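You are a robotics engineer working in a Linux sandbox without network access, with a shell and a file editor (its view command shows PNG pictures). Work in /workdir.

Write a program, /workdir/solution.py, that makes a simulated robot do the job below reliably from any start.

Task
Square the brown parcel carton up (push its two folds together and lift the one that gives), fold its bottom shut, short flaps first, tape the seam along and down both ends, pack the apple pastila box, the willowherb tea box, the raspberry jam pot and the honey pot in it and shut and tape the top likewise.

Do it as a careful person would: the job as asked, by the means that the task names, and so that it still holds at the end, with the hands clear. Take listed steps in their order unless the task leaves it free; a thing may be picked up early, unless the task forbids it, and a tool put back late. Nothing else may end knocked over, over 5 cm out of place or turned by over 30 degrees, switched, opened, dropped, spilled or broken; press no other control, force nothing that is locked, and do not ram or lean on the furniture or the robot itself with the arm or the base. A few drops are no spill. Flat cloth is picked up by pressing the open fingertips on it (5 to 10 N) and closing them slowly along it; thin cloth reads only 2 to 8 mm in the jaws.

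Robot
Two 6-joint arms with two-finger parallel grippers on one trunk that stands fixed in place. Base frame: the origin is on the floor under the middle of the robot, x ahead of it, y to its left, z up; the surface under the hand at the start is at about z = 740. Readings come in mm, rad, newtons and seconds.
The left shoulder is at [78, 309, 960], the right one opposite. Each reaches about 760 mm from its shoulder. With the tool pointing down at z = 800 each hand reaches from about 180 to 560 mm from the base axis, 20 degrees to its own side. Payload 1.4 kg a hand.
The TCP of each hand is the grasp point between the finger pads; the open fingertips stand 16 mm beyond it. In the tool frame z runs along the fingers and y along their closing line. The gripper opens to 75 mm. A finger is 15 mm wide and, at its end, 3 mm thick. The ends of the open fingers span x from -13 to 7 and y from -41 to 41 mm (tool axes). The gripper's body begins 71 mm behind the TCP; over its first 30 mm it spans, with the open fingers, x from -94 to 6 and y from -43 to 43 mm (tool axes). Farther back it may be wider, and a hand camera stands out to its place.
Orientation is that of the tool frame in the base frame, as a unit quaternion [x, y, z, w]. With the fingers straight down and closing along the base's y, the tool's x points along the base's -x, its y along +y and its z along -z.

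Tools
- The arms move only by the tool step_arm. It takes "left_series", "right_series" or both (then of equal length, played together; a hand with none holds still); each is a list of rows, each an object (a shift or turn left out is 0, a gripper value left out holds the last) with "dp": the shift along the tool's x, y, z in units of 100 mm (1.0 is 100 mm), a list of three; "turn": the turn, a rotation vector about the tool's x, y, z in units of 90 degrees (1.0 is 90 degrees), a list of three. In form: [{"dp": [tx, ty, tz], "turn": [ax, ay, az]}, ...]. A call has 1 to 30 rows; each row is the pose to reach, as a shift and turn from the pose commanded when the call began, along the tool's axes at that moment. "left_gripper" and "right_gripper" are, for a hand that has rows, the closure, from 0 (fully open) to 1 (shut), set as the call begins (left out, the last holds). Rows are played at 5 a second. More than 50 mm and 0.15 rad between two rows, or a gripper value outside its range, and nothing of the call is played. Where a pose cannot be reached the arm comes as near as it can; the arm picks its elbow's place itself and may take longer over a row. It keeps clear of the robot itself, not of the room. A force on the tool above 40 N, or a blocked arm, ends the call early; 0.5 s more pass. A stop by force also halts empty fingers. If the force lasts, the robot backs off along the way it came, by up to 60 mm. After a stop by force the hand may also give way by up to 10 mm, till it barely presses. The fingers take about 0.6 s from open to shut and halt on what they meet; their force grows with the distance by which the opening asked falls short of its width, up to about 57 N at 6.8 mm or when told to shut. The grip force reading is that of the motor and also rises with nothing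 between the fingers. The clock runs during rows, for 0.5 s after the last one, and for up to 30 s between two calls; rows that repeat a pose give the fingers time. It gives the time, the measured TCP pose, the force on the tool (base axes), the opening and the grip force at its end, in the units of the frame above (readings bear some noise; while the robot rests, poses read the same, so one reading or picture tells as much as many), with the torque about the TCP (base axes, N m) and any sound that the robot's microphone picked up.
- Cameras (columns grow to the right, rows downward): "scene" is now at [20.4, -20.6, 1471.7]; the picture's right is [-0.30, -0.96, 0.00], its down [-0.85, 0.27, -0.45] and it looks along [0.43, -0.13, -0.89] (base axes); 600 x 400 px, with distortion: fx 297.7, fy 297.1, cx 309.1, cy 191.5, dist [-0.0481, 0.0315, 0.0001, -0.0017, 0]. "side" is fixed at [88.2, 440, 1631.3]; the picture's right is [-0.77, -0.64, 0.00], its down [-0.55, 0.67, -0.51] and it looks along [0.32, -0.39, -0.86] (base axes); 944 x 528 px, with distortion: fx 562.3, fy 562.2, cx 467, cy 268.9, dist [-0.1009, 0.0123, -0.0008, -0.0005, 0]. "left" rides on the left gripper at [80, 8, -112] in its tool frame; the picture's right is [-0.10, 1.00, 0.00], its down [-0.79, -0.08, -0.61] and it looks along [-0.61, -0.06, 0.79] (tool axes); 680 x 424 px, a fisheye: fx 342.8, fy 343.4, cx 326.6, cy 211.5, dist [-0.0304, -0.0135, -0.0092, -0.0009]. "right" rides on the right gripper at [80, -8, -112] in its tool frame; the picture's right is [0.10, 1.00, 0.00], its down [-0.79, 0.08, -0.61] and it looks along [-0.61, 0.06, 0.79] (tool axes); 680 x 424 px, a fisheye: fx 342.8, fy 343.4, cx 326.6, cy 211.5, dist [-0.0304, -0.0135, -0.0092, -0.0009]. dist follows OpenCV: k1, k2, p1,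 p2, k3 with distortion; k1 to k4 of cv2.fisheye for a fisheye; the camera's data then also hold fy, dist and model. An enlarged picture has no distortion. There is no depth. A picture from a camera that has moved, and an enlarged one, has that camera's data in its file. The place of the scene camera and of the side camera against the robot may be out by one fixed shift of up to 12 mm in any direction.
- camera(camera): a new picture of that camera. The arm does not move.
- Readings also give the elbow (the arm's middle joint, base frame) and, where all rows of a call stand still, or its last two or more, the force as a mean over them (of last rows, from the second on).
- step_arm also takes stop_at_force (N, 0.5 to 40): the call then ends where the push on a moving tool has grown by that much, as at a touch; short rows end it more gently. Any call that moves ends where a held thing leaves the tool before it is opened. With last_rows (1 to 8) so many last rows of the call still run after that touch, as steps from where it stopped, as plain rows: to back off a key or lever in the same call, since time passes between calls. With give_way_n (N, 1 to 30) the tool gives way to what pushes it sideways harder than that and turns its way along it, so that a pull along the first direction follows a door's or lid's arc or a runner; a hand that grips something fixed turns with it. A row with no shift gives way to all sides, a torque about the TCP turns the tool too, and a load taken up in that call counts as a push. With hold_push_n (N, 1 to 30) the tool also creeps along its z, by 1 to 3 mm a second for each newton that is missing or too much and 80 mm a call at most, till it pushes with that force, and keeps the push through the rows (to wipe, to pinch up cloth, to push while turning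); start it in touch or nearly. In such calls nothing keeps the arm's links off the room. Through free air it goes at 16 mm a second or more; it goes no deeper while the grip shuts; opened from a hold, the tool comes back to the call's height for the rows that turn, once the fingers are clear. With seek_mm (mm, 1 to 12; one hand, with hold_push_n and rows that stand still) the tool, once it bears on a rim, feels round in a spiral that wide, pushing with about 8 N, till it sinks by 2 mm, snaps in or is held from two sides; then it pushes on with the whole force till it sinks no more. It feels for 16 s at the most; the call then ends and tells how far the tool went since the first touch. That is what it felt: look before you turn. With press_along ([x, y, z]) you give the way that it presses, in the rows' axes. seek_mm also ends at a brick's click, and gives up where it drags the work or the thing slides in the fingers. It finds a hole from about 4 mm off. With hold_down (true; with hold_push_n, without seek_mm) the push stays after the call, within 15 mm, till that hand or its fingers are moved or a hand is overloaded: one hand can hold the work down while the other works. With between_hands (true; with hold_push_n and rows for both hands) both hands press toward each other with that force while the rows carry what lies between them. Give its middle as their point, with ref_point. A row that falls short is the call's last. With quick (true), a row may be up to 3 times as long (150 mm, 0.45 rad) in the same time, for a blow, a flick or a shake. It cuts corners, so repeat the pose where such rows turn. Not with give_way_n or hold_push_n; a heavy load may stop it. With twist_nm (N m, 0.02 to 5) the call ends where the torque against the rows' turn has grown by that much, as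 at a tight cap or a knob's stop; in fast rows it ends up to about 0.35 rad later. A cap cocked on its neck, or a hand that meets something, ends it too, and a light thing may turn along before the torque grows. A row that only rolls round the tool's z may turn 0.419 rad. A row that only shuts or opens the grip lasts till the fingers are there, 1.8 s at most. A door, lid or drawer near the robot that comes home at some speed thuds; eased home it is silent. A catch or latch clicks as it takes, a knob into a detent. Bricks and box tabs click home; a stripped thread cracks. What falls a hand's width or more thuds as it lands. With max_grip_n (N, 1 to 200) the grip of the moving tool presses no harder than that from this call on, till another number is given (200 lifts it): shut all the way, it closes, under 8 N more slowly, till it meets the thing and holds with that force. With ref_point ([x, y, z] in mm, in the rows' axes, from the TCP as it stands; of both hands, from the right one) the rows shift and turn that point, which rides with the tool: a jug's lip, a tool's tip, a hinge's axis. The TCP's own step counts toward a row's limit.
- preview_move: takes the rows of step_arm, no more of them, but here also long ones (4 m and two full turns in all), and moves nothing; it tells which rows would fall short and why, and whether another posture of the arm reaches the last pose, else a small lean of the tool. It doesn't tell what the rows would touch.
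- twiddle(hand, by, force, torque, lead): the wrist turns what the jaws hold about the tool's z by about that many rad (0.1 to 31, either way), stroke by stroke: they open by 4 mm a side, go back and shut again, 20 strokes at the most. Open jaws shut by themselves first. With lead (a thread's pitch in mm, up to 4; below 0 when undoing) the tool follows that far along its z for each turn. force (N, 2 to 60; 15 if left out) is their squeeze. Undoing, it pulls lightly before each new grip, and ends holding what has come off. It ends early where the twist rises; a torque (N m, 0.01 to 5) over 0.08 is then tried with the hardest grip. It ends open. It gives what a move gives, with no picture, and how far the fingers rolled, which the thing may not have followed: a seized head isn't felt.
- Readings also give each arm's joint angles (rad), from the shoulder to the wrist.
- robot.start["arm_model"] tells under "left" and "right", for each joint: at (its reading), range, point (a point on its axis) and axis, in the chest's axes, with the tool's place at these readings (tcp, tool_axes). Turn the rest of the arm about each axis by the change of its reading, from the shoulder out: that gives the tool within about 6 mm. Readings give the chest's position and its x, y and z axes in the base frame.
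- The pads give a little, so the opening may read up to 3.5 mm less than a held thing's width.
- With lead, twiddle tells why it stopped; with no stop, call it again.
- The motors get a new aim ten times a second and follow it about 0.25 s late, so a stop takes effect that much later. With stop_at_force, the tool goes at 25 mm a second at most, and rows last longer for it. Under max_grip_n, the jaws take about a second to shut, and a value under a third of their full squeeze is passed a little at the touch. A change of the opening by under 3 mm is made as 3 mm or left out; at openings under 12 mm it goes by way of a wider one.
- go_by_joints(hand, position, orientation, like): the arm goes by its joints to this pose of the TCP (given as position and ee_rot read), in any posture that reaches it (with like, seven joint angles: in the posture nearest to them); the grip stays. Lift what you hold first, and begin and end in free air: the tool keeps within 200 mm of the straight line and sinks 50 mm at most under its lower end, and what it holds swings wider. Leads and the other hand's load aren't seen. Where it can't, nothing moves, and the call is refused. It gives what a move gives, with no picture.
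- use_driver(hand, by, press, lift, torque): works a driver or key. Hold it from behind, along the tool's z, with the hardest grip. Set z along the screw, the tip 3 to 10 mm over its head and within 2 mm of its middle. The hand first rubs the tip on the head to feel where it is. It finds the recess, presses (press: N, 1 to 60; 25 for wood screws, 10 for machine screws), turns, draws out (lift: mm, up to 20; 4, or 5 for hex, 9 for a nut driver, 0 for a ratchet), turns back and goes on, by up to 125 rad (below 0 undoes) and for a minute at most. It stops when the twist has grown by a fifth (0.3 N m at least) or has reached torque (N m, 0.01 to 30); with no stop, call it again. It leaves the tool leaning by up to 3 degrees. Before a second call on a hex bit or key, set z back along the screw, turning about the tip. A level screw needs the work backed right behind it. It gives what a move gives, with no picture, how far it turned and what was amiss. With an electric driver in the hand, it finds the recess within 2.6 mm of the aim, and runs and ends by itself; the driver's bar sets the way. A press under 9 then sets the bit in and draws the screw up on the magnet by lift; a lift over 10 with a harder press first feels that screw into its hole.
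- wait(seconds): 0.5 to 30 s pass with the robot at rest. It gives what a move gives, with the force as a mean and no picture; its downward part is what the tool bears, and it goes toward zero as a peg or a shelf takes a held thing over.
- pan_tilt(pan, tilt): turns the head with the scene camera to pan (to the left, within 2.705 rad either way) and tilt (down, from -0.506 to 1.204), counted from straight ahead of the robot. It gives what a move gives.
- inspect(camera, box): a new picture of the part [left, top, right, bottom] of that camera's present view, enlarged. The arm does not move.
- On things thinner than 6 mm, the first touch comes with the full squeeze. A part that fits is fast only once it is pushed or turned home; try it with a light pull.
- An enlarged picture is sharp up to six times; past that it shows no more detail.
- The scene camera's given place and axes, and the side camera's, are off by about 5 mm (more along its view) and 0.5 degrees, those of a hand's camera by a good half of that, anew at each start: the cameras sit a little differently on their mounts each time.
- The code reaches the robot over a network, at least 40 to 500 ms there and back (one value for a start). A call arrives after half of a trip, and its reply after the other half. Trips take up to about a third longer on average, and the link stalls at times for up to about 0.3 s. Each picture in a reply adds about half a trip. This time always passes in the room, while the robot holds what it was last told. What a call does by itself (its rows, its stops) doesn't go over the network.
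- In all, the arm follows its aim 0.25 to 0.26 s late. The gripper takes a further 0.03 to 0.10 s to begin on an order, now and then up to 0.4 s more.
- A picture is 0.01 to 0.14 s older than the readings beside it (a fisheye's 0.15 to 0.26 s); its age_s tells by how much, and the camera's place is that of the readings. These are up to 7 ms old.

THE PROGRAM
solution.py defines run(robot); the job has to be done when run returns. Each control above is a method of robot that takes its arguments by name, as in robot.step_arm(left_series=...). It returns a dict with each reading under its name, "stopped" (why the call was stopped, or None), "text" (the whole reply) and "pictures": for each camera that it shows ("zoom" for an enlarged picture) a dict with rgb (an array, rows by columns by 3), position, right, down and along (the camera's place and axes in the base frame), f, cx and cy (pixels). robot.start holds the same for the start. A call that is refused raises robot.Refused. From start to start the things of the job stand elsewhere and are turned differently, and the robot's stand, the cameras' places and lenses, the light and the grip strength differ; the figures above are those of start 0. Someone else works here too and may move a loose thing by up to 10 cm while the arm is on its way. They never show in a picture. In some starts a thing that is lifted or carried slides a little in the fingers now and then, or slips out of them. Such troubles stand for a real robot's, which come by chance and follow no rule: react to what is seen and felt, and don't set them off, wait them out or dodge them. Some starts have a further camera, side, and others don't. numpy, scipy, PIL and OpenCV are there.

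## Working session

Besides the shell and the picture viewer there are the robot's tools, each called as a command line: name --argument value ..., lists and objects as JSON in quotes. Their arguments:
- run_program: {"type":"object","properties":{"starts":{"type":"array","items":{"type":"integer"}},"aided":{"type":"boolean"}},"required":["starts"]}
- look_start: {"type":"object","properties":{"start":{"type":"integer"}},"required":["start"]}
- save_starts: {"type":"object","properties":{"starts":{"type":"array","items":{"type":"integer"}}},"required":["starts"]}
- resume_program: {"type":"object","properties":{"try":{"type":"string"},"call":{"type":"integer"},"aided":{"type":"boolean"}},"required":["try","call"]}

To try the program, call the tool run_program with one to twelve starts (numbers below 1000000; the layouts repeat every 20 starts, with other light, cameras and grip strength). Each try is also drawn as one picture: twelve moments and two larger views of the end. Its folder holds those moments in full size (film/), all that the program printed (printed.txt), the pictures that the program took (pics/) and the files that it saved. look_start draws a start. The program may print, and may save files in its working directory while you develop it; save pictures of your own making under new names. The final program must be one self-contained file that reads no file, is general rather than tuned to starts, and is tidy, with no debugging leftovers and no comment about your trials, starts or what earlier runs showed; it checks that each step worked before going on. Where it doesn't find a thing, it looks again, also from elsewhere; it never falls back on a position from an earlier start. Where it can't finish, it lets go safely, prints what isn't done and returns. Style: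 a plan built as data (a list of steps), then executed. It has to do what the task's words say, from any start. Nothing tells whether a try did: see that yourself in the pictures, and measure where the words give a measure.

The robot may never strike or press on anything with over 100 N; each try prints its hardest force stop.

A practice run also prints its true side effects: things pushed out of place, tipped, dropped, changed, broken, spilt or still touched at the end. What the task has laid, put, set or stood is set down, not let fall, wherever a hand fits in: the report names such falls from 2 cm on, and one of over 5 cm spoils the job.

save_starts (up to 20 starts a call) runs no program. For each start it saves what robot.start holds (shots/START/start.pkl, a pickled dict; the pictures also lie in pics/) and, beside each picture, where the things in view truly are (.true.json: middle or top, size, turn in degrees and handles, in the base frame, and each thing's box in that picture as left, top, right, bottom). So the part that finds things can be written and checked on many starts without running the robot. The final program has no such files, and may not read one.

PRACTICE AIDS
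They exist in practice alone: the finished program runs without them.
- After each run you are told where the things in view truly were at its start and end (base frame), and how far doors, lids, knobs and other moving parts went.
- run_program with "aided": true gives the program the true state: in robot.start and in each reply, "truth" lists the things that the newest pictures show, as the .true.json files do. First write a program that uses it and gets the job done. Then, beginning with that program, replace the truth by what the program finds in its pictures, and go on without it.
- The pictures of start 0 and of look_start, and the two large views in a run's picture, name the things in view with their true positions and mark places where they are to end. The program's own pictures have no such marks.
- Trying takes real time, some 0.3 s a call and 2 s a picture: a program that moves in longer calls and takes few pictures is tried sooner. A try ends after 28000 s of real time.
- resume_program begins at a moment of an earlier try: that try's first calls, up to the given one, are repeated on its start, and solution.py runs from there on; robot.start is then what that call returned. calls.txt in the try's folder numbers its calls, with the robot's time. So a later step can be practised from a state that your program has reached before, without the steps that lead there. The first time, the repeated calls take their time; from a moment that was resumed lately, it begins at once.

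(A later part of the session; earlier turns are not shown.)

```bash
cd /workdir && cat src/a_arms.py
```

```text
"""Make up a parcel carton with two arms, pack four goods in it and tape it shut.

Lengths are in mm, angles in degrees and forces in newtons, all in the base frame, unless a
name says otherwise. The job is the list PLAN at the end of the file; run() executes it.
"""
import re
from contextlib import suppress
from dataclasses import dataclass, field, replace
from functools import partial

import cv2
import numpy as np
from scipy import ndimage, signal
from scipy.spatial.transform import Rotation

TABLE = 740.0
X, Y, Z = np.eye(3)
HANDS = ("left", "right")


class Trouble(Exception):
    """A step did not come out as it should."""


def check(condition, complaint):
    if not condition:
        raise Trouble(complaint)


# ---------------------------------------------------------------- geometry


def vec(*values):
    return np.array(values, float)


def unit(v):
    return v / np.linalg.norm(v)


def cos_sin(angle):
    return np.cos(np.radians(angle)), np.sin(np.radians(angle))


def wrap(angle, period=360):
    return (angle + period / 2) % period - period / 2


def turn(axis, angle):
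    return cv2.Rodrigues(unit(axis) * np.radians(angle))[0]


def rotvec(R):
    return Rotation.from_matrix(R).as_rotvec()


def heading(yaw, pitch, roll=0):
    """Tool axes for fingers that head along yaw, are pitched down and rolled about themselves."""
    return turn(Z, yaw) @ turn(Y, pitch + 90) @ turn(Z, roll)


@dataclass
class Place:
    """An upright frame on the table: x away from the robot, y to its left when yaw is 0."""
    x: float
    y: float
    yaw: float = 0.0

    @property
    def R(self):
        return turn(Z, self.yaw)

    def at(self, x=0.0, y=0.0, z=0.0):
        return vec(self.x, self.y, TABLE) + self.R @ vec(x, y, z)

    def local(self, point):
        return self.R.T @ (point - self.at())

    def moved(self, x, y, yaw=0.0):
        return Place(self.x + x, self.y + y, self.yaw + yaw)

    def near(self, other, distance, angle):
        return (np.hypot(self.x - other.x, self.y - other.y) < distance
                and abs(wrap(self.yaw - other.yaw)) < angle)


# ---------------------------------------------------------------- arms

SHOULDER = {"left": vec(60, 300, 960), "right": vec(60, -300, 960)}
UPPER_ARM, FOREARM, FOREARM_BEND = 264.0, np.hypot(245, 60), np.arctan2(60, 245)
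WRIST_TO_TCP = vec(44, 0, 166.3)
JOINT_LOW = vec(-2.57, -1.52, 0.05, -1.52, 0.05, -2.04)
JOINT_HIGH = vec(2.57, 2.04, 3.04, 1.52, 3.09, 2.04)
STIFFNESS = vec(80, 80, 80, 10, 10, 10)               # N m per rad
FRICTION = vec(0.3, 0.85, 0.85, 0.09, 0.07, 0.05)     # N m
FINGERTIP = vec(0, 0, 16)


@dataclass
class Goal:
    """A pose of the TCP, with the force and torque (N, N m) that the tool is to exert there."""
    p: np.ndarray
    R: np.ndarray
    wrench: np.ndarray = field(default_factory=lambda: np.zeros(6))

    @property
    def tip(self):
        return self.p + self.R @ FINGERTIP

    @property
    def slack(self):
        return Goal(self.p, self.R)

    @property
    def inverse(self):
        return Goal(-self.R.T @ self.p, self.R.T)

    def __matmul__(self, other):
        return Goal(self.p + self.R @ other.p, self.R @ other.R)

    def pushing(self, force, at=None):
        lever = ((self.tip if at is None else at) - self.p) / 1000
        return Goal(self.p, self.R, self.wrench + np.r_[force, np.cross(lever, force)])

    def shifted(self, shift):
        return Goal(self.p + shift, self.R, self.wrench)

    def toward(self, other, share):
        R = self.R @ Rotation.from_rotvec(rotvec(self.R.T @ other.R) * share).as_matrix()
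        return Goal(self.p + (other.p - self.p) * share, R,
                    self.wrench + (other.wrench - self.wrench) * share)

    def rows_to(self, other, step):
        """How many rows the way to the other pose takes, as a real number."""
        return max(np.linalg.norm(other.p - self.p) / step,
                   np.linalg.norm(rotvec(self.R.T @ other.R)) / 0.14)


def tip_at(point, R, spot=FINGERTIP):
    """The goal that puts a spot of the tool on a point."""
    return Goal(point - R @ spot, R)


def small_motion(values, about=0 * Z):
    """A shift (three values) and a turn (three more) about a point, as a pose."""
    R = cv2.Rodrigues(np.radians(values[3:]))[0]
    return Goal(about + values[:3] - R @ about, R)


def solve_joints(hand, goal):
    """Joint angles (rad) for a pose, and the room (rad) that is left to the arm's limits."""
    wrist = goal.p - goal.R @ WRIST_TO_TCP - SHOULDER[hand]
    azimuth = np.arctan2(wrist[1], wrist[0])
    out = vec(np.cos(azimuth), np.sin(azimuth), 0)
    fingers = goal.R[:, 2]
    pitch = np.arctan2(-fingers[2], fingers @ out)
    yaw = np.arccos(np.clip(fingers[1] * out[0] - fingers[0] * out[1], -1, 1))
    unrolled = -np.cos(pitch) * Z - np.sin(pitch) * out
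    roll = np.arctan2(-unrolled @ goal.R[:, 1], unrolled @ goal.R[:, 0])
    ahead, up = wrist @ out - 20 - 74 * np.cos(pitch), wrist[2] + 74 * np.sin(pitch)
    slack = 510 - np.hypot(ahead, up)
    span = np.clip(510 - slack, 60, 510)
    rise = np.arctan2(up, ahead) + np.arccos(
        (UPPER_ARM ** 2 + span ** 2 - FOREARM ** 2) / (2 * UPPER_ARM * span))
    droop = FOREARM_BEND - np.arctan2(up - UPPER_ARM * np.sin(rise), ahead - UPPER_ARM * np.cos(rise))
    q = vec(azimuth, np.pi / 2 - rise, droop + rise, pitch - droop, yaw, roll)
    return q, min((q - JOINT_LOW).min(), (JOINT_HIGH - q).min(), slack / 100)


def joints(hand, goal):
    return solve_joints(hand, goal)[0]


def room(hand, goal):
    return solve_joints(hand, goal)[1]


def pose_of(hand, q):
    out = vec(np.cos(q[0]), np.sin(q[0]), 0)
    droop = q[1] + q[2] - np.pi / 2
    pitch = droop + q[3]
    ahead = 20 + UPPER_ARM * np.sin(q[1]) + FOREARM * np.cos(FOREARM_BEND - droop) + 74 * np.cos(pitch)
    up = UPPER_ARM * np.cos(q[1]) + FOREARM * np.sin(FOREARM_BEND - droop) - 74 * np.sin(pitch)
    azimuth, pitch, yaw, roll = np.degrees([q[0], pitch, q[4], q[5]])
    R = heading(azimuth, pitch) @ turn(X, yaw - 90) @ turn(Z, roll)
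    return Goal(SHOULDER[hand] + out * ahead + Z * up + R @ WRIST_TO_TCP, R)


def jacobian(hand, q):
    here, columns = pose_of(hand, q), []
    for nudge in 1e-5 * np.eye(6):
        there = pose_of(hand, q + nudge)
        spin = there.R @ here.R.T
        columns.append(np.r_[(there.p - here.p) / 1000, spin[2, 1], spin[0, 2], spin[1, 0]] / 1e-5)
    return np.array(columns).T


class Skew:
    """How an arm truly stands: it droops, and the zeros of its joints and its base are off. The
    values are the six zeros, then the shift and turn of a hand that points down ahead of its base."""

    def __init__(self, hand, values=np.zeros(12)):
        ahead = Goal(SHOULDER[hand] + vec(300, 0, -100), heading(0, 90))
        self.hand, self.zeros, self.base = hand, values[:6], small_motion(np.zeros(6))
        self.base = small_motion(values[6:], ahead.p) @ Goal(ahead.p - self.true(ahead).p, np.eye(3))

    def offsets(self, q):
        pitch = q[1:4].sum() - np.pi / 2
        droop = vec(0, 0.45 * np.sin(q[1]), 0, 0.85 * np.cos(pitch), 0.43 * np.sin(pitch) * np.cos(q[4]), 0)
        return np.radians(self.zeros + droop)

    def true(self, read):
        q = joints(self.hand, read)
        return self.base @ pose_of(self.hand, q + self.offsets(q))

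    def motor_angles(self, true):
        q = joints(self.hand, self.base.inverse @ true)
        return q - self.offsets(q)


class Arms:
    """Moves the soft arms. Each command leads its goal by what the joints give under the
    wanted push and under their own friction, and by a trim that takes out what is left."""

    def __init__(self, robot):
        self.robot, self.reading = robot, robot.start
        self.skew = {hand: Skew(hand) for hand in HANDS}
        self.goal = {hand: self.read_pose(hand) for hand in HANDS}
        self.command = dict(self.goal)
        self.drag = {hand: np.zeros(6) for hand in HANDS}
        self.trim = {hand: np.zeros(6) for hand in HANDS}
        self.adrift = dict.fromkeys(HANDS, False)
        self.heard = ""

    def pose(self, hand):
        return self.skew[hand].true(self.read_pose(hand))

    def read_pose(self, hand):
        return Goal(vec(*self.reading[hand + "_position"]),
                    Rotation.from_quat(self.reading[hand + "_ee_rot"]).as_matrix())

    def opening(self, hand):
        return self.reading[hand + "_opening"]

    def wait(self, seconds):
        self.reading = self.robot.wait(seconds=seconds)

    def miss(self, hand):
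        return np.linalg.norm(self.goal[hand].tip - self.pose(hand).tip)

    def move(self, left=None, right=None, within=32, **options):
        """Go straight through the goals of each hand, both in step, and end that near the last."""
        ways = {hand: way if isinstance(way, list) else [way]
                for hand, way in zip(HANDS, (left, right)) if way is not None}
        self.follow(dict(ways), **options)
        self.check_arrival({hand: way[-1] for hand, way in ways.items()}, within)

    def check_arrival(self, ends, within):
        check(not self.reading["stopped"], f"a move was stopped ({self.reading['stopped']})")
        for hand, end in ends.items():
            check(np.linalg.norm(end.tip - self.pose(hand).tip) < within, f"the {hand} hand is held up")

    def follow(self, ways, step=40, jaws=None, hold=0, **options):
        """Play the rows for these ways. False if that ended early."""
        for hand in jaws or {}:
            ways.setdefault(hand, [self.goal[hand]])
        for hand in filter(self.adrift.get, ways):
            self.anchor(hand)
        rows = []
        for leg in range(max(map(len, ways.values()))):
            begin = dict(self.goal)
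            end = {hand: way[min(leg, len(way) - 1)] for hand, way in ways.items()}
            count = int(max(begin[hand].rows_to(end[hand], step) for hand in ways)) + 1
            for k in range(1, count + 1):
                last = rows[-1] if rows else self.command
                row = {hand: self.lead(hand, begin[hand].toward(end[hand], k / count)) for hand in ways}
                parts = int(max(last[hand].rows_to(row[hand], min(step + 15, 49)) for hand in ways)) + 1
                rows += [{hand: last[hand].toward(row[hand], j / parts) for hand in ways}
                         for j in range(1, parts + 1)]
        rows += rows[-1:] * hold
        for hand, opening in (jaws or {}).items():
            options[hand + "_gripper"] = 1 - opening / 75
        return all(self.play(rows[first:first + 30], options) for first in range(0, len(rows), 30))

    def lead(self, hand, goal):
        """Take this goal as the hand's next one and give the command for it."""
        q = joints(hand, goal)
        self.drag[hand] = np.clip(self.drag[hand] + (q - joints(hand, self.goal[hand])) / 0.004, -1, 1)
        self.goal[hand] = goal
        torque = FRICTION * self.drag[hand]
        if goal.wrench.any():
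            torque = torque + jacobian(hand, q).T @ goal.wrench
        q = self.skew[hand].motor_angles(goal) + torque / STIFFNESS + self.trim[hand]
        return pose_of(hand, np.clip(q, JOINT_LOW, JOINT_HIGH))

    def play(self, rows, options):
        series = {}
        for hand in rows[0]:
            begin = self.command[hand]
            series[hand + "_series"] = [
                {"dp": (begin.R.T @ (row[hand].p - begin.p) / 100).tolist(),
                 "turn": (rotvec(begin.R.T @ row[hand].R) / (np.pi / 2)).tolist()} for row in rows]
        self.reading = self.robot.step_arm(**series, **options)
        self.heard += self.reading.get("heard") or ""
        stopped = self.reading["stopped"]
        short = re.search(r"(\w+) hand out of reach\D*(\d+)(?:.*?short by ([\d.]+))?", self.reading["text"])
        if not stopped and not short:
            self.command.update(rows[-1])
            return True
        for hand in rows[0]:
            self.goal[hand], self.drag[hand], self.trim[hand] = self.pose(hand), np.zeros(6), np.zeros(6)
            self.adrift[hand] = not stopped
            if stopped:
                self.command[hand] = self.read_pose(hand)
            else:
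                before, last = (row[hand] for row in [self.command, *rows][:int(short[2]) + 1][-2:])
                missing = float(short[3] or 0) * (hand == short[1])
                self.command[hand] = last.toward(before, min(missing / (np.linalg.norm(last.p - before.p) + 0.1), 1))
        return False

    def anchor(self, hand):
        """After a row that fell short the command is known only roughly: set it outright."""
        pose = self.read_pose(hand)
        with suppress(self.robot.Refused):
            self.reading = self.robot.go_by_joints(
                hand=hand, position=self.reading[hand + "_position"], orientation=self.reading[hand + "_ee_rot"],
                like=self.reading[hand + "_joint angles"])
            self.command[hand], self.adrift[hand] = pose, False

    def swing(self, left=None, right=None, **options):
        """Go through free air by the joints."""
        ends = {hand: goal for hand, goal in zip(HANDS, (left, right)) if goal is not None}
        for _ in range(2):
            spans = {hand: (joints(hand, self.goal[hand]), joints(hand, end)) for hand, end in ends.items()}
            count = int(max(np.abs(b - a).max() for a, b in spans.values()) / 0.35) + 1
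            ways = {}
            for hand, (a, b) in spans.items():
                self.trim[hand] = np.zeros(6)
                ways[hand] = [replace(pose_of(hand, a + (b - a) * share),
                                      wrench=self.goal[hand].toward(ends[hand], share).wrench)
                              for share in np.arange(1, count + 1) / count]
            if self.follow(ways, **options) or self.reading["stopped"]:
                break
        self.check_arrival(ends, 40)

    def reach(self, left=None, right=None, **options):
        """Move, then take out what the hands have fallen short by."""
        self.move(left, right, within=45, **options)
        off = {hand: self.goal[hand] for hand, way in zip(HANDS, (left, right))
               if way is not None and self.miss(hand) > 2.5}
        for hand, goal in off.items():
            lag = joints(hand, goal) - joints(hand, self.pose(hand))
            self.trim[hand] = np.clip(self.trim[hand] + 0.8 * lag, -0.06, 0.06)
        if off:
            self.move(**off, within=20)
```

```bash
cd /workdir && cat src/b_things.py
```

```text
# ---------------------------------------------------------------- shapes
# A shape is an array of boxes; a box is four rows: its middle and its three edges.

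def block(middle, size):
    return np.array([[middle, *np.diag(size)]], float)


def drum(middle, radius, height, sides=20):
    plank = block(0 * Z, (2 * radius, 2 * radius * np.tan(np.pi / sides), height))
    return np.vstack([placed(plank, middle, turn(Z, a)) for a in np.arange(0, 180, 360 / sides)])


def bar(begin, end, thickness):
    across = unit(np.cross(end - begin, vec(0.01, 0.02, 1))) * thickness
    along = unit(end - begin)
    return np.array([[(begin + end) / 2, end - begin + along * thickness, across, np.cross(along, across)]])


def placed(shape, p, R):
    shape = shape @ R.T
    shape[:, 0] += p
    return shape


def first_hit(eye, rays, shape):
    """How far along each ray the shape is met, in lengths of that ray; infinite for a miss."""
    into_box = np.linalg.inv(shape[:, 1:]).transpose(0, 2, 1)
    start = (into_box @ (eye - shape[:, 0])[..., None]).astype(np.float32)
    slowness = 1 / (into_box @ rays.T + 1e-12).astype(np.float32)
    middle, half = -start * slowness, np.abs(slowness) / 2
    enter, leave = (middle - half).max(1), (middle + half).min(1)
    return np.where((enter < leave) & (enter > 0), enter, np.inf).min(0)


def arm_shape(hand, pose, opening):
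    """A generous hull of an arm, for what it hides in a picture."""
    q = joints(hand, pose)
    out = vec(np.cos(q[0]), np.sin(q[0]), 0)
    pitch = q[1:4].sum() - np.pi / 2
    elbow = SHOULDER[hand] + 20 * out + UPPER_ARM * (np.sin(q[1]) * out + np.cos(q[1]) * Z)
    wrist = pose.p - pose.R @ WRIST_TO_TCP
    cuff = wrist - 74 * (np.cos(pitch) * out - np.sin(pitch) * Z)
    parts = [((-44, 0, -130), (86, 86, 120)), ((-44, 0, -78), (112, 125, 40)), ((48, 0, -119), (106, 44, 34))]
    for side in (-1, 1):
        parts += [((x, side * (opening / 2 + y), z), size) for x, y, z, size in (
            (-4, 2, 8, (30, 14, 26)), (-18, 6, -14, (58, 24, 22)), (-44, 14, -45, (110, 42, 42)))]
    tool = placed(np.vstack([block(*part) for part in parts]), pose.p, pose.R)
    return np.vstack([bar(SHOULDER[hand], elbow, 90), bar(elbow + 35 * Z, cuff, 95), bar(cuff, wrist, 80), tool])


# ---------------------------------------------------------------- the things

LENGTH, WIDTH, FLAP, CARD = 200.0, 140.0, 70.5, 3.5
SHORT_HINGE, LONG_HINGE = 47.0, 50.5                  # from the middle of the walls
MIDDLE_HEIGHT = {"": 73.0, "bottom": 121.0, "top": 54.0}      # of the walls, with that end up
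BOARD, TAB = 8.0, 52.0                                # the goods' board; the tape down each end
# How the upper left, right, far and near flap rest as they are folded one by one; 90 is shut.
FOLDS = ((0, 0, 0, 0), (56, 0, 0, 0), (56, 50, 0, 0), (84, 87, 42, 0), (85, 86, 42, 42), (90, 90, 90, 90))


@dataclass
class Carton:
    """Lying, the place is the middle of the wall on the table; standing, that of the footprint."""
    place: Place
    end_up: str = ""                                  # "" while it lies, "bottom" or "top"
    corner: float = 2.0                               # the angle at its folds, 90 when square
    flaps: tuple = FOLDS[0]
    taped: bool = False                               # its bottom, the far end if it lies again
    name, colour, turns, least_fit = "carton", "brown", range(-36, 37, 9), 0.62

    def at(self, x=0.0, y=0.0, z=0.0):
        """A point of the standing carton, z counted from its shut upper face."""
        return self.place.at(x, y, MIDDLE_HEIGHT[self.end_up] + LONG_HINGE + CARD + z)

    @property
    def spread(self):
        """How unsure its place, its corner and its flaps are."""
        return vec(30, 30, 10, 8 if self.corner > 5 and not self.taped else 0.1,
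                   *[8 if 12 < flap < 80 else 1.5 if self.end_up and flap < 80 else 0.2 for flap in self.flaps])

    @property
    def square(self):
        return self.corner > 82

    @property
    def other_states(self):
        """What else it may look like after a step has gone wrong."""
        if self.end_up:
            states = [replace(self, corner=90, flaps=flaps) for flaps in FOLDS]
            return states + [replace(self, end_up="", flaps=FOLDS[0])] if max(self.flaps) < 25 else states
        standing = replace(self, end_up="top" if self.taped else "bottom", corner=90)
        if self.taped:
            return [standing, replace(standing, end_up="bottom", flaps=FOLDS[-1], taped=False)]
        return [standing] + [replace(self, corner=corner) for corner in (2, 15, 30, 45, 60, 75, 90)]

    def varied(self, by):
        return replace(self, place=self.place.moved(*by[:3]), corner=self.corner + by[3],
                       flaps=tuple(self.flaps + by[4:]))

    @property
    def shape(self):
        c, s = cos_sin(self.corner)
        along, across = LENGTH * Y, WIDTH * vec(0, -c, s)
        walls = ((along / 2, across, SHORT_HINGE), (-along / 2, -across, SHORT_HINGE),
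                 (across / 2, -along, LONG_HINGE), (-across / 2, along, LONG_HINGE))
        boxes = []
        for (middle, edge, hinge), flap in zip(walls, self.flaps):
            out = unit(vec(0, edge[2], -edge[1]))
            boxes.append([middle + out * CARD / 2, edge + 2 * unit(edge), 2 * hinge * X, out * CARD])
            for end, angle in ((-X, flap), (X, 90 * self.taped)):
                c, s = cos_sin(angle)
                reach, face = (end * c - out * s) * FLAP, (out * c + end * s) * CARD
                boxes.append([middle + end * hinge + (reach + face) / 2, edge - 4 * unit(edge), reach, face])
        if self.end_up:
            return placed(np.array(boxes), self.place.at(z=MIDDLE_HEIGHT[self.end_up]), self.place.R @ turn(Y, 90))
        return placed(np.array(boxes), self.place.at(*(across / 2 + CARD * Z)), self.place.R)


@dataclass
class Solid:
    """A rigid thing on the table."""
    place: Place
    spread, least_fit = vec(30, 30, 10), 0.45

    def varied(self, by):
        return replace(self, place=self.place.moved(*by))

    @property
    def shape(self):
        return placed(self.own_shape, self.place.at(), self.place.R)


class Gun(Solid):
    """The tape gun's own frame has x toward its nose and z up while it lies on its side plate."""
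    name, colour, turns, least_fit = "tape gun", "orange", range(-60, 61, 10), 0.55
    own_shape = np.vstack([drum(vec(35.5, 7.5, 29), 55, 48), block((-83.5, -17.3, 29), (140, 22, 30)),
                           placed(block(0 * Z, (120, 3, 48)), vec(108, -9, 29), turn(Z, -60)),
                           placed(block(0 * Z, (20, 16, 44)), vec(143, -45, 27), turn(Z, -70))])


GUN_HEIGHT, GUN_WEIGHT, HANDLE_WIDTH = 29.0, 4.2, 22.0
GUN_HULL = np.vstack([block((68, 0, 0), (190, 145, 74)), block((-90, -17, 0), (140, 40, 46))])
GUN_MASS_CENTRE, ROLLER = vec(10, -10, 0), vec(141.5, -50.5, 0)
HANDLE_MIDDLE, HANDLE_NECK = vec(-80, -17.3, -5), vec(-46, -17.3, -5)


@dataclass
class Good(Solid):
    name: str
    colour: str
    size: tuple                                       # between the jaws, along them, height
    grip_height: float
    squeeze: float
    weight: float
    slot: tuple                                       # x and y of its foot in the carton
    hand_yaw: float                                   # of the hand in the carton
    lean: tuple                                       # of the hand toward x and y there

    @property
    def round(self):
        return self.size[0] == self.size[1]

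    @property
    def turns(self):
        return [0] if self.round else range(-90, 90, 10)

    @property
    def own_shape(self):
        """All of a box; of a pot, the lid that bears its colour."""
        if self.round:
            return drum(Z * (BOARD + self.size[2] - 6), self.size[0] / 2, 12)
        return block(Z * (BOARD + self.size[2] / 2), self.size)


GOODS_AREA = Place(480, 100)                          # where the search for the goods begins
PASTILA = Good(GOODS_AREA, "apple pastila box", "pink", (45, 110, 35), 34, 12, 1.0, (-38, 39), -90, (13, -12))
TEA = Good(GOODS_AREA, "willowherb tea box", "green", (45, 75, 70), 54, 12, 0.6, (36, 50), -90, (-12, -8))
JAM = Good(GOODS_AREA, "raspberry jam pot", "red", (52, 52, 74), 65, 25, 1.9, (-35, -64), 0, (0, 12))
HONEY = Good(GOODS_AREA, "honey pot", "yellow", (52, 52, 74), 65, 25, 1.9, (35, -64), -180, (0, 12))
```

```bash
cd /workdir && cat src/c_see.py
```

```text
# ---------------------------------------------------------------- seeing

def colour_map(rgb, colour):
    """How much each pixel looks like a thing of that colour, from 0 to 1."""
    rgb = cv2.GaussianBlur(rgb.astype(np.float32), (0, 0), 0.8)
    pixels = rgb[::5, ::5].reshape(-1, 3)
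    tint = (pixels[:, 0] - pixels[:, 2]) / (pixels[:, 0] + pixels[:, 2] + 30)
    grey = np.median(np.vstack([pixels[(tint > -0.11) & (tint < 0.04) & (pixels[:, 1] > 75)], [[130] * 3] * 300]), 0)
    r, g, b = np.moveaxis(rgb * grey.mean() / grey, 2, 0)

    def ramp(value, low, high):
        return np.clip((value - low) / (high - low), 0, 1)

    def above(one, other, low, high):
        return ramp((one - other) / (one + other + 30), low, high)

    glare = min(1.75 * grey.mean(), 240)
    white = ramp(rgb.min(2), 0.8 * glare, glare)
    if colour == "brown":
        likeness = above(r, b, 0.04, 0.17)
    elif colour == "orange":
        likeness = np.maximum(above(r, b, 0.05, 0.22), white * above(r, b, -0.02, 0.01))
    elif colour == "red":
        likeness = above(r, g, 0.1, 0.3) * above(r, b, 0.1, 0.28)
    elif colour == "yellow":
        likeness = above(np.minimum(r, g), b, 0.15, 0.35)
    elif colour == "green":
        likeness = np.maximum(above(g, np.maximum(r, b), 0, 0.07), white / 2)
    else:
        likeness = np.maximum(above((r + b) / 2, g, 0.01, 0.05) * above(r, b, 0.3, 0.22), white / 2)
    return cv2.morphologyEx(likeness.astype(np.float32), cv2.MORPH_CLOSE, np.ones((5, 5)))


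class View:
    """A picture and the pose of its camera. A coarse grid of rays tells what is hidden in it."""
    CELL = 5

    def __init__(self, picture, correction=small_motion(np.zeros(6))):
        self.rgb = picture["rgb"]
        self.focus = vec(picture["f"], picture.get("fy", picture["f"]))
        self.centre = vec(picture["cx"], picture["cy"])
        self.fisheye = [*picture["dist"][::-1], 1] if picture.get("model") == "fisheye" else None
        axes = Rotation.from_matrix(np.c_[picture["right"], picture["down"], picture["along"]])
        self.pose = correction @ Goal(vec(*picture["position"]), axes.as_matrix())
        self.cells = np.s_[self.CELL // 2::self.CELL, self.CELL // 2::self.CELL]
        self.grid = np.dstack(np.indices(self.rgb.shape[:2])[::-1])[self.cells]
        self.hidden = np.zeros(self.grid.shape[:2], bool)

    def project(self, points, pose=None):
        pose = pose or self.pose
        local = (np.atleast_2d(points) - pose.p) @ pose.R
        scale = 1 / local[:, 2]
        if self.fisheye:
            radius = np.hypot(local[:, 0], local[:, 1]) + 1e-9
            angle = np.arctan2(radius, local[:, 2])
            scale = angle * np.polyval(self.fisheye, np.minimum(angle, 1.3) ** 2) / radius
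        return local[:, :2] * scale[:, None] * self.focus + self.centre

    def rays(self, pixels):
        plane = (np.reshape(pixels, (-1, 2)) - self.centre) / self.focus
        radius = np.hypot(*plane.T) + 1e-9
        angle = np.arctan(radius)
        if self.fisheye:
            angles = np.linspace(0, 1.4, 60)
            angle = np.interp(radius, angles * np.polyval(self.fisheye, angles ** 2), angles)
        return np.c_[plane * (np.sin(angle) / radius)[:, None], np.cos(angle)] @ self.pose.R.T

    def depth(self, shape):
        return first_hit(self.pose.p, self.rays(self.grid), shape).reshape(self.hidden.shape)

    def hide(self, shape, before=np.inf):
        self.hidden |= self.depth(shape) < before

    def colour(self, colour):
        """The colour's map, with no number where the picture is hidden."""
        hidden = cv2.resize(self.hidden.astype(np.uint8), self.rgb.shape[1::-1], interpolation=cv2.INTER_NEAREST)
        return np.where(hidden, np.nan, colour_map(self.rgb, colour))


def sample(image, pixels):
    return ndimage.map_coordinates(image, [pixels[..., 1], pixels[..., 0]], order=1, cval=np.nan)


class Outline:
    """Points on a shape's outline, each matched to the edge of its colour within so many pixels."""

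    def __init__(self, view, pose, colour, shape, reach):
        box, axis = np.nonzero(np.linalg.norm(shape[:, 1:], axis=2) > CARD + 1)
        counts = (np.linalg.norm(shape[box, 1 + axis], axis=1) / 7).astype(int) + 1
        along = np.concatenate([(np.arange(n) + 0.5) / n - 0.5 for n in counts])
        box, axis = (np.tile(np.repeat(index, counts), 4) for index in (box, axis))
        spot = np.vstack([np.c_[along, np.tile(corner, (len(along), 1))]
                          for corner in ((-0.5, -0.5), (-0.5, 0.5), (0.5, -0.5), (0.5, 0.5))])
        self.box, self.spot = box, np.take_along_axis(spot, (np.arange(3) - axis[:, None]) % 3, 1)
        points, edges = self.points(shape), shape[box, 1 + axis]
        aside = np.cross(points - pose.p, edges)
        aside *= 0.3 / np.linalg.norm(aside, axis=1, keepdims=True)
        free = [np.isinf(first_hit(pose.p, points + sign * aside - pose.p, shape)) for sign in (1, -1)]
        pixels = view.project(points, pose)
        normals = (view.project(points + edges / 1000, pose) - pixels)[:, ::-1] * (-1, 1)
        normals *= np.where(free[0], 1, -1)[:, None] / np.linalg.norm(normals, axis=1, keepdims=True)
        rim = free[0] != free[1]
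        seen = np.flatnonzero(rim & np.isfinite(sample(colour, pixels + 5 * normals)
                                                + sample(colour, pixels - 5 * normals)))
        steps = np.arange(-reach - 3, reach + 3.1, 1 / 3)
        profiles = sample(colour, pixels[seen, None] + normals[seen, None] * steps[:, None])
        drops = np.nan_to_num(-ndimage.gaussian_filter1d(profiles, 3.6, order=1, truncate=2.5))[:, 9:-9]
        drops *= 1 - 0.4 * (steps[9:-9] / reach) ** 2
        sharp = drops.max(1) > 0.022
        kept = seen[sharp]
        self.box, self.spot, self.normals = box[kept], self.spot[kept], normals[kept]
        self.targets = pixels[kept] + self.normals * steps[9:-9][drops.argmax(1)[sharp], None]
        self.view, self.count, self.seen = view, rim.sum(), len(seen)

    def points(self, shape):
        return shape[self.box, 0] + np.einsum("ni,nij->nj", self.spot, shape[self.box, 1:])

    def misses(self, shape, pose):
        return ((self.view.project(self.points(shape), pose) - self.targets) * self.normals).sum(1)


def fit(views, colour, scene, spread, reaches=(24, 16, 10, 6, 4, 4)):
    """Vary scene(values), a shape and the views' poses, till its outlines lie on the colour's edges.
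    Gives the values and, for each view, the shares of the outline that are in sight and that fit."""
    maps, values = [view.colour(colour) for view in views], np.zeros(len(spread))
    for reach in reaches:
        shape, poses = scene(values * spread)
        outlines = [Outline(*sight, shape, reach) for sight in zip(views, poses, maps)]

        def misses(at):
            shape, poses = scene(at * spread)
            return [outline.misses(shape, pose) for outline, pose in zip(outlines, poses)]

        miss, step = np.concatenate(misses(values)), 0 * values
        slopes = np.array([np.concatenate(misses(values + e / 100)) - miss for e in np.eye(len(values))]) * 100
        for scale in reach * vec(1 / 2, 1 / 3, 1 / 4, 1 / 5, 1 / 5):
            weighted = slopes / (scale ** 2 + (miss + step @ slopes) ** 2) / 2
            step = -np.linalg.solve(weighted @ slopes.T + np.eye(len(values)), weighted @ miss + values)
        values = values + step
    in_sight = [outline.seen / max(outline.count, 1) for outline in outlines]
    fitting = [(np.abs(miss) < 2.5).sum() / max(outline.seen, 1) for outline, miss in zip(outlines, misses(values))]
    return values * spread, np.array(in_sight), np.array(fitting)


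def search(view, thing):
    """The thing moved to where it covers most of its colour and has least of it round about."""
    colour = np.nan_to_num(cv2.blur(view.colour(thing.colour), (view.CELL,) * 2)[view.cells], nan=0.2)
    for turns in (thing.turns, [t for t in thing.turns if abs(t) < 25]):
        trials = []
        for yaw in turns:
            trial = replace(thing, place=thing.place.moved(0, 0, yaw))
            inside = np.isfinite(view.depth(trial.shape))
            pattern = 2.5 * inside - 1.5 * ndimage.binary_dilation(inside, iterations=3)
            scores = signal.correlate(colour - 0.2, pattern, method="fft")
            cell = np.unravel_index(scores.argmax(), scores.shape) - vec(*inside.shape) + 1
            middle = trial.shape[:, 0].mean(0)
            ray = view.rays(view.project(middle) + cell[::-1] * view.CELL)[0]
            shift = view.pose.p + ray * (middle[2] - view.pose.p[2]) / min(ray[2], -0.1) - middle
            trials.append((scores.max(), replace(trial, place=trial.place.moved(*shift[:2]))))
        thing = max(trials, key=lambda trial: trial[0])[1]
    return thing


def match(view, thing):
    """The share of its outline that fits where the thing fits best, and the thing there."""
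    best = (0.0, None)
    for searching in (False, True):
        guess = search(view, thing) if searching else thing
        by, in_sight, fitting = fit([view], thing.colour, lambda by: (guess.varied(by).shape, [view.pose]),
                                    guess.spread)
        found = guess.varied(by)
        filling = view.colour(thing.colour)[view.cells][np.isfinite(view.depth(found.shape))]
        if in_sight[0] > 0.25 and (filling > 0.7).sum() > 0.03 * len(filling) and fitting[0] > best[0] + 0.06:
            best = (fitting[0], found)
        if best[0] > 0.8:
            break
    return best


def shows_tape(view, carton, spots):
    """Whether the carton is more orange at each (y, z) of its middle plane than beside it."""
    red, _, blue = np.moveaxis(cv2.blur(view.rgb.astype(np.float32), (5, 5)), 2, 0)
    near, middle, far = (sample((red - blue) / (red + blue + 10), view.project([carton.at(x, *spot) for spot in spots]))
                         for x in (-42, 0, 42))
    print('tape', I(100 * near), I(100 * middle), I(100 * far))  # DEV
    return all(middle > np.fmin(near, far) + 0.08)


class Eyes:
    """Finds things by their outlines. The head is turned once and then stays as it is."""
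    SCENE_SPREAD = vec(10, 10, 10, 0.5, 0.5, 0.5)
    MOUNT_SPREAD = vec(2.5, 2.5, 2.5, 0.25, 0.25, 0.25)
    SKEW_SPREAD = vec(0.4, 0.5, 0.5, 2.2, 1.5, 1.8, 2.5, 2.5, 3, 0.3, 1, 0.1)

    def __init__(self, robot, arms):
        self.robot, self.arms = robot, arms
        self.mount = {camera: small_motion(np.zeros(6)) for camera in HANDS + ("scene",)}
        self.in_hand = dict.fromkeys(HANDS)           # shapes in the tool's frame
        self.overview = None

    def face_the_table(self):
        self.robot.pan_tilt(pan=-0.42, tilt=0.92)
        self.overview = View(self.robot.camera(camera="scene")["pictures"]["scene"])

    def close_up(self, point, radius):
        """An enlarged picture from the head of what lies within the radius of a point."""
        half = radius * self.overview.focus / ((point - self.overview.pose.p) @ self.overview.pose.R[:, 2])
        half = np.minimum(half, len(self.overview.rgb) / 2 - 1)
        middle = np.clip(self.overview.project(point)[0], half, self.overview.rgb.shape[1::-1] - half)
        reply = self.robot.inspect(camera="scene", box=[int(v) for v in (*(middle - half), *(middle + half))])
        return self.without_arms(View(reply["pictures"]["zoom"], self.mount["scene"]))

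    def from_hand(self, hand):
        correction = self.arms.pose(hand) @ self.mount[hand] @ self.arms.read_pose(hand).inverse
        return self.without_arms(View(self.robot.camera(camera=hand)["pictures"][hand], correction))

    def without_arms(self, view):
        for hand in HANDS:
            pose = self.arms.pose(hand)
            view.hide(arm_shape(hand, pose, self.arms.opening(hand)))
            if self.in_hand[hand] is not None:
                view.hide(placed(self.in_hand[hand], pose.p, pose.R))
        return view

    def find(self, thing, margin=60, view=None, others=(), or_else=()):
        """The thing as it is seen within the margin of where it is thought to be, or None.
        Other states that it may be in are taken if they fit better."""
        shape = thing.shape
        middle = shape[:, 0].mean(0)
        size = (np.linalg.norm(shape[:, 0] - middle, axis=1) + np.linalg.norm(shape[:, 1], axis=1) / 3).max()
        view = view or self.close_up(middle, size + margin)
        for other in others:
            view.hide(other.shape, np.linalg.norm(middle - view.pose.p))
        matches = [match(view, state) for state in (thing, *or_else)]
        fitting, found = matches[np.argmax([fitting - 0.015 * (k > 0) for k, (fitting, _) in enumerate(matches)])]
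        return found if fitting > thing.least_fit else None

    def calibrate(self, carton, overhead, shots):
        """Learn the errors of arms and cameras from pictures of the flat carton: one from the
        head, and some as (hand, its pose as read, view)."""
        spreads = [vec(30, 30, 5), self.SCENE_SPREAD] + [self.MOUNT_SPREAD] * 2 + [self.SKEW_SPREAD] * 2

        def errors(values):
            place, scene, *rest = np.split(values, np.cumsum([len(spread) for spread in spreads])[:-1])
            mount = {hand: small_motion(part) for hand, part in zip(HANDS, rest[:2])}
            return (replace(carton, place=carton.place.moved(*place)),
                    dict(mount, scene=small_motion(scene, overhead.pose.p)),
                    {hand: Skew(hand, part) for hand, part in zip(HANDS, rest[2:])})

        def scene(values):
            flat, mount, skew = errors(values)
            return flat.shape, [mount["scene"] @ overhead.pose] + [
                skew[hand].true(read) @ mount[hand] @ read.inverse @ view.pose for hand, read, view in shots]

        values, _, fitting = fit([overhead] + [view for _, _, view in shots], carton.colour, scene,
                                 np.concatenate(spreads), (45, 35, 24, 16, 10, 6, 4, 3, 3))
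        if fitting[0] < 0.7 or np.percentile(fitting, 20) < 0.7:
            raise Trouble("the pictures of the flat carton do not agree")
        carton, self.mount, self.arms.skew = errors(values)
        return carton
```

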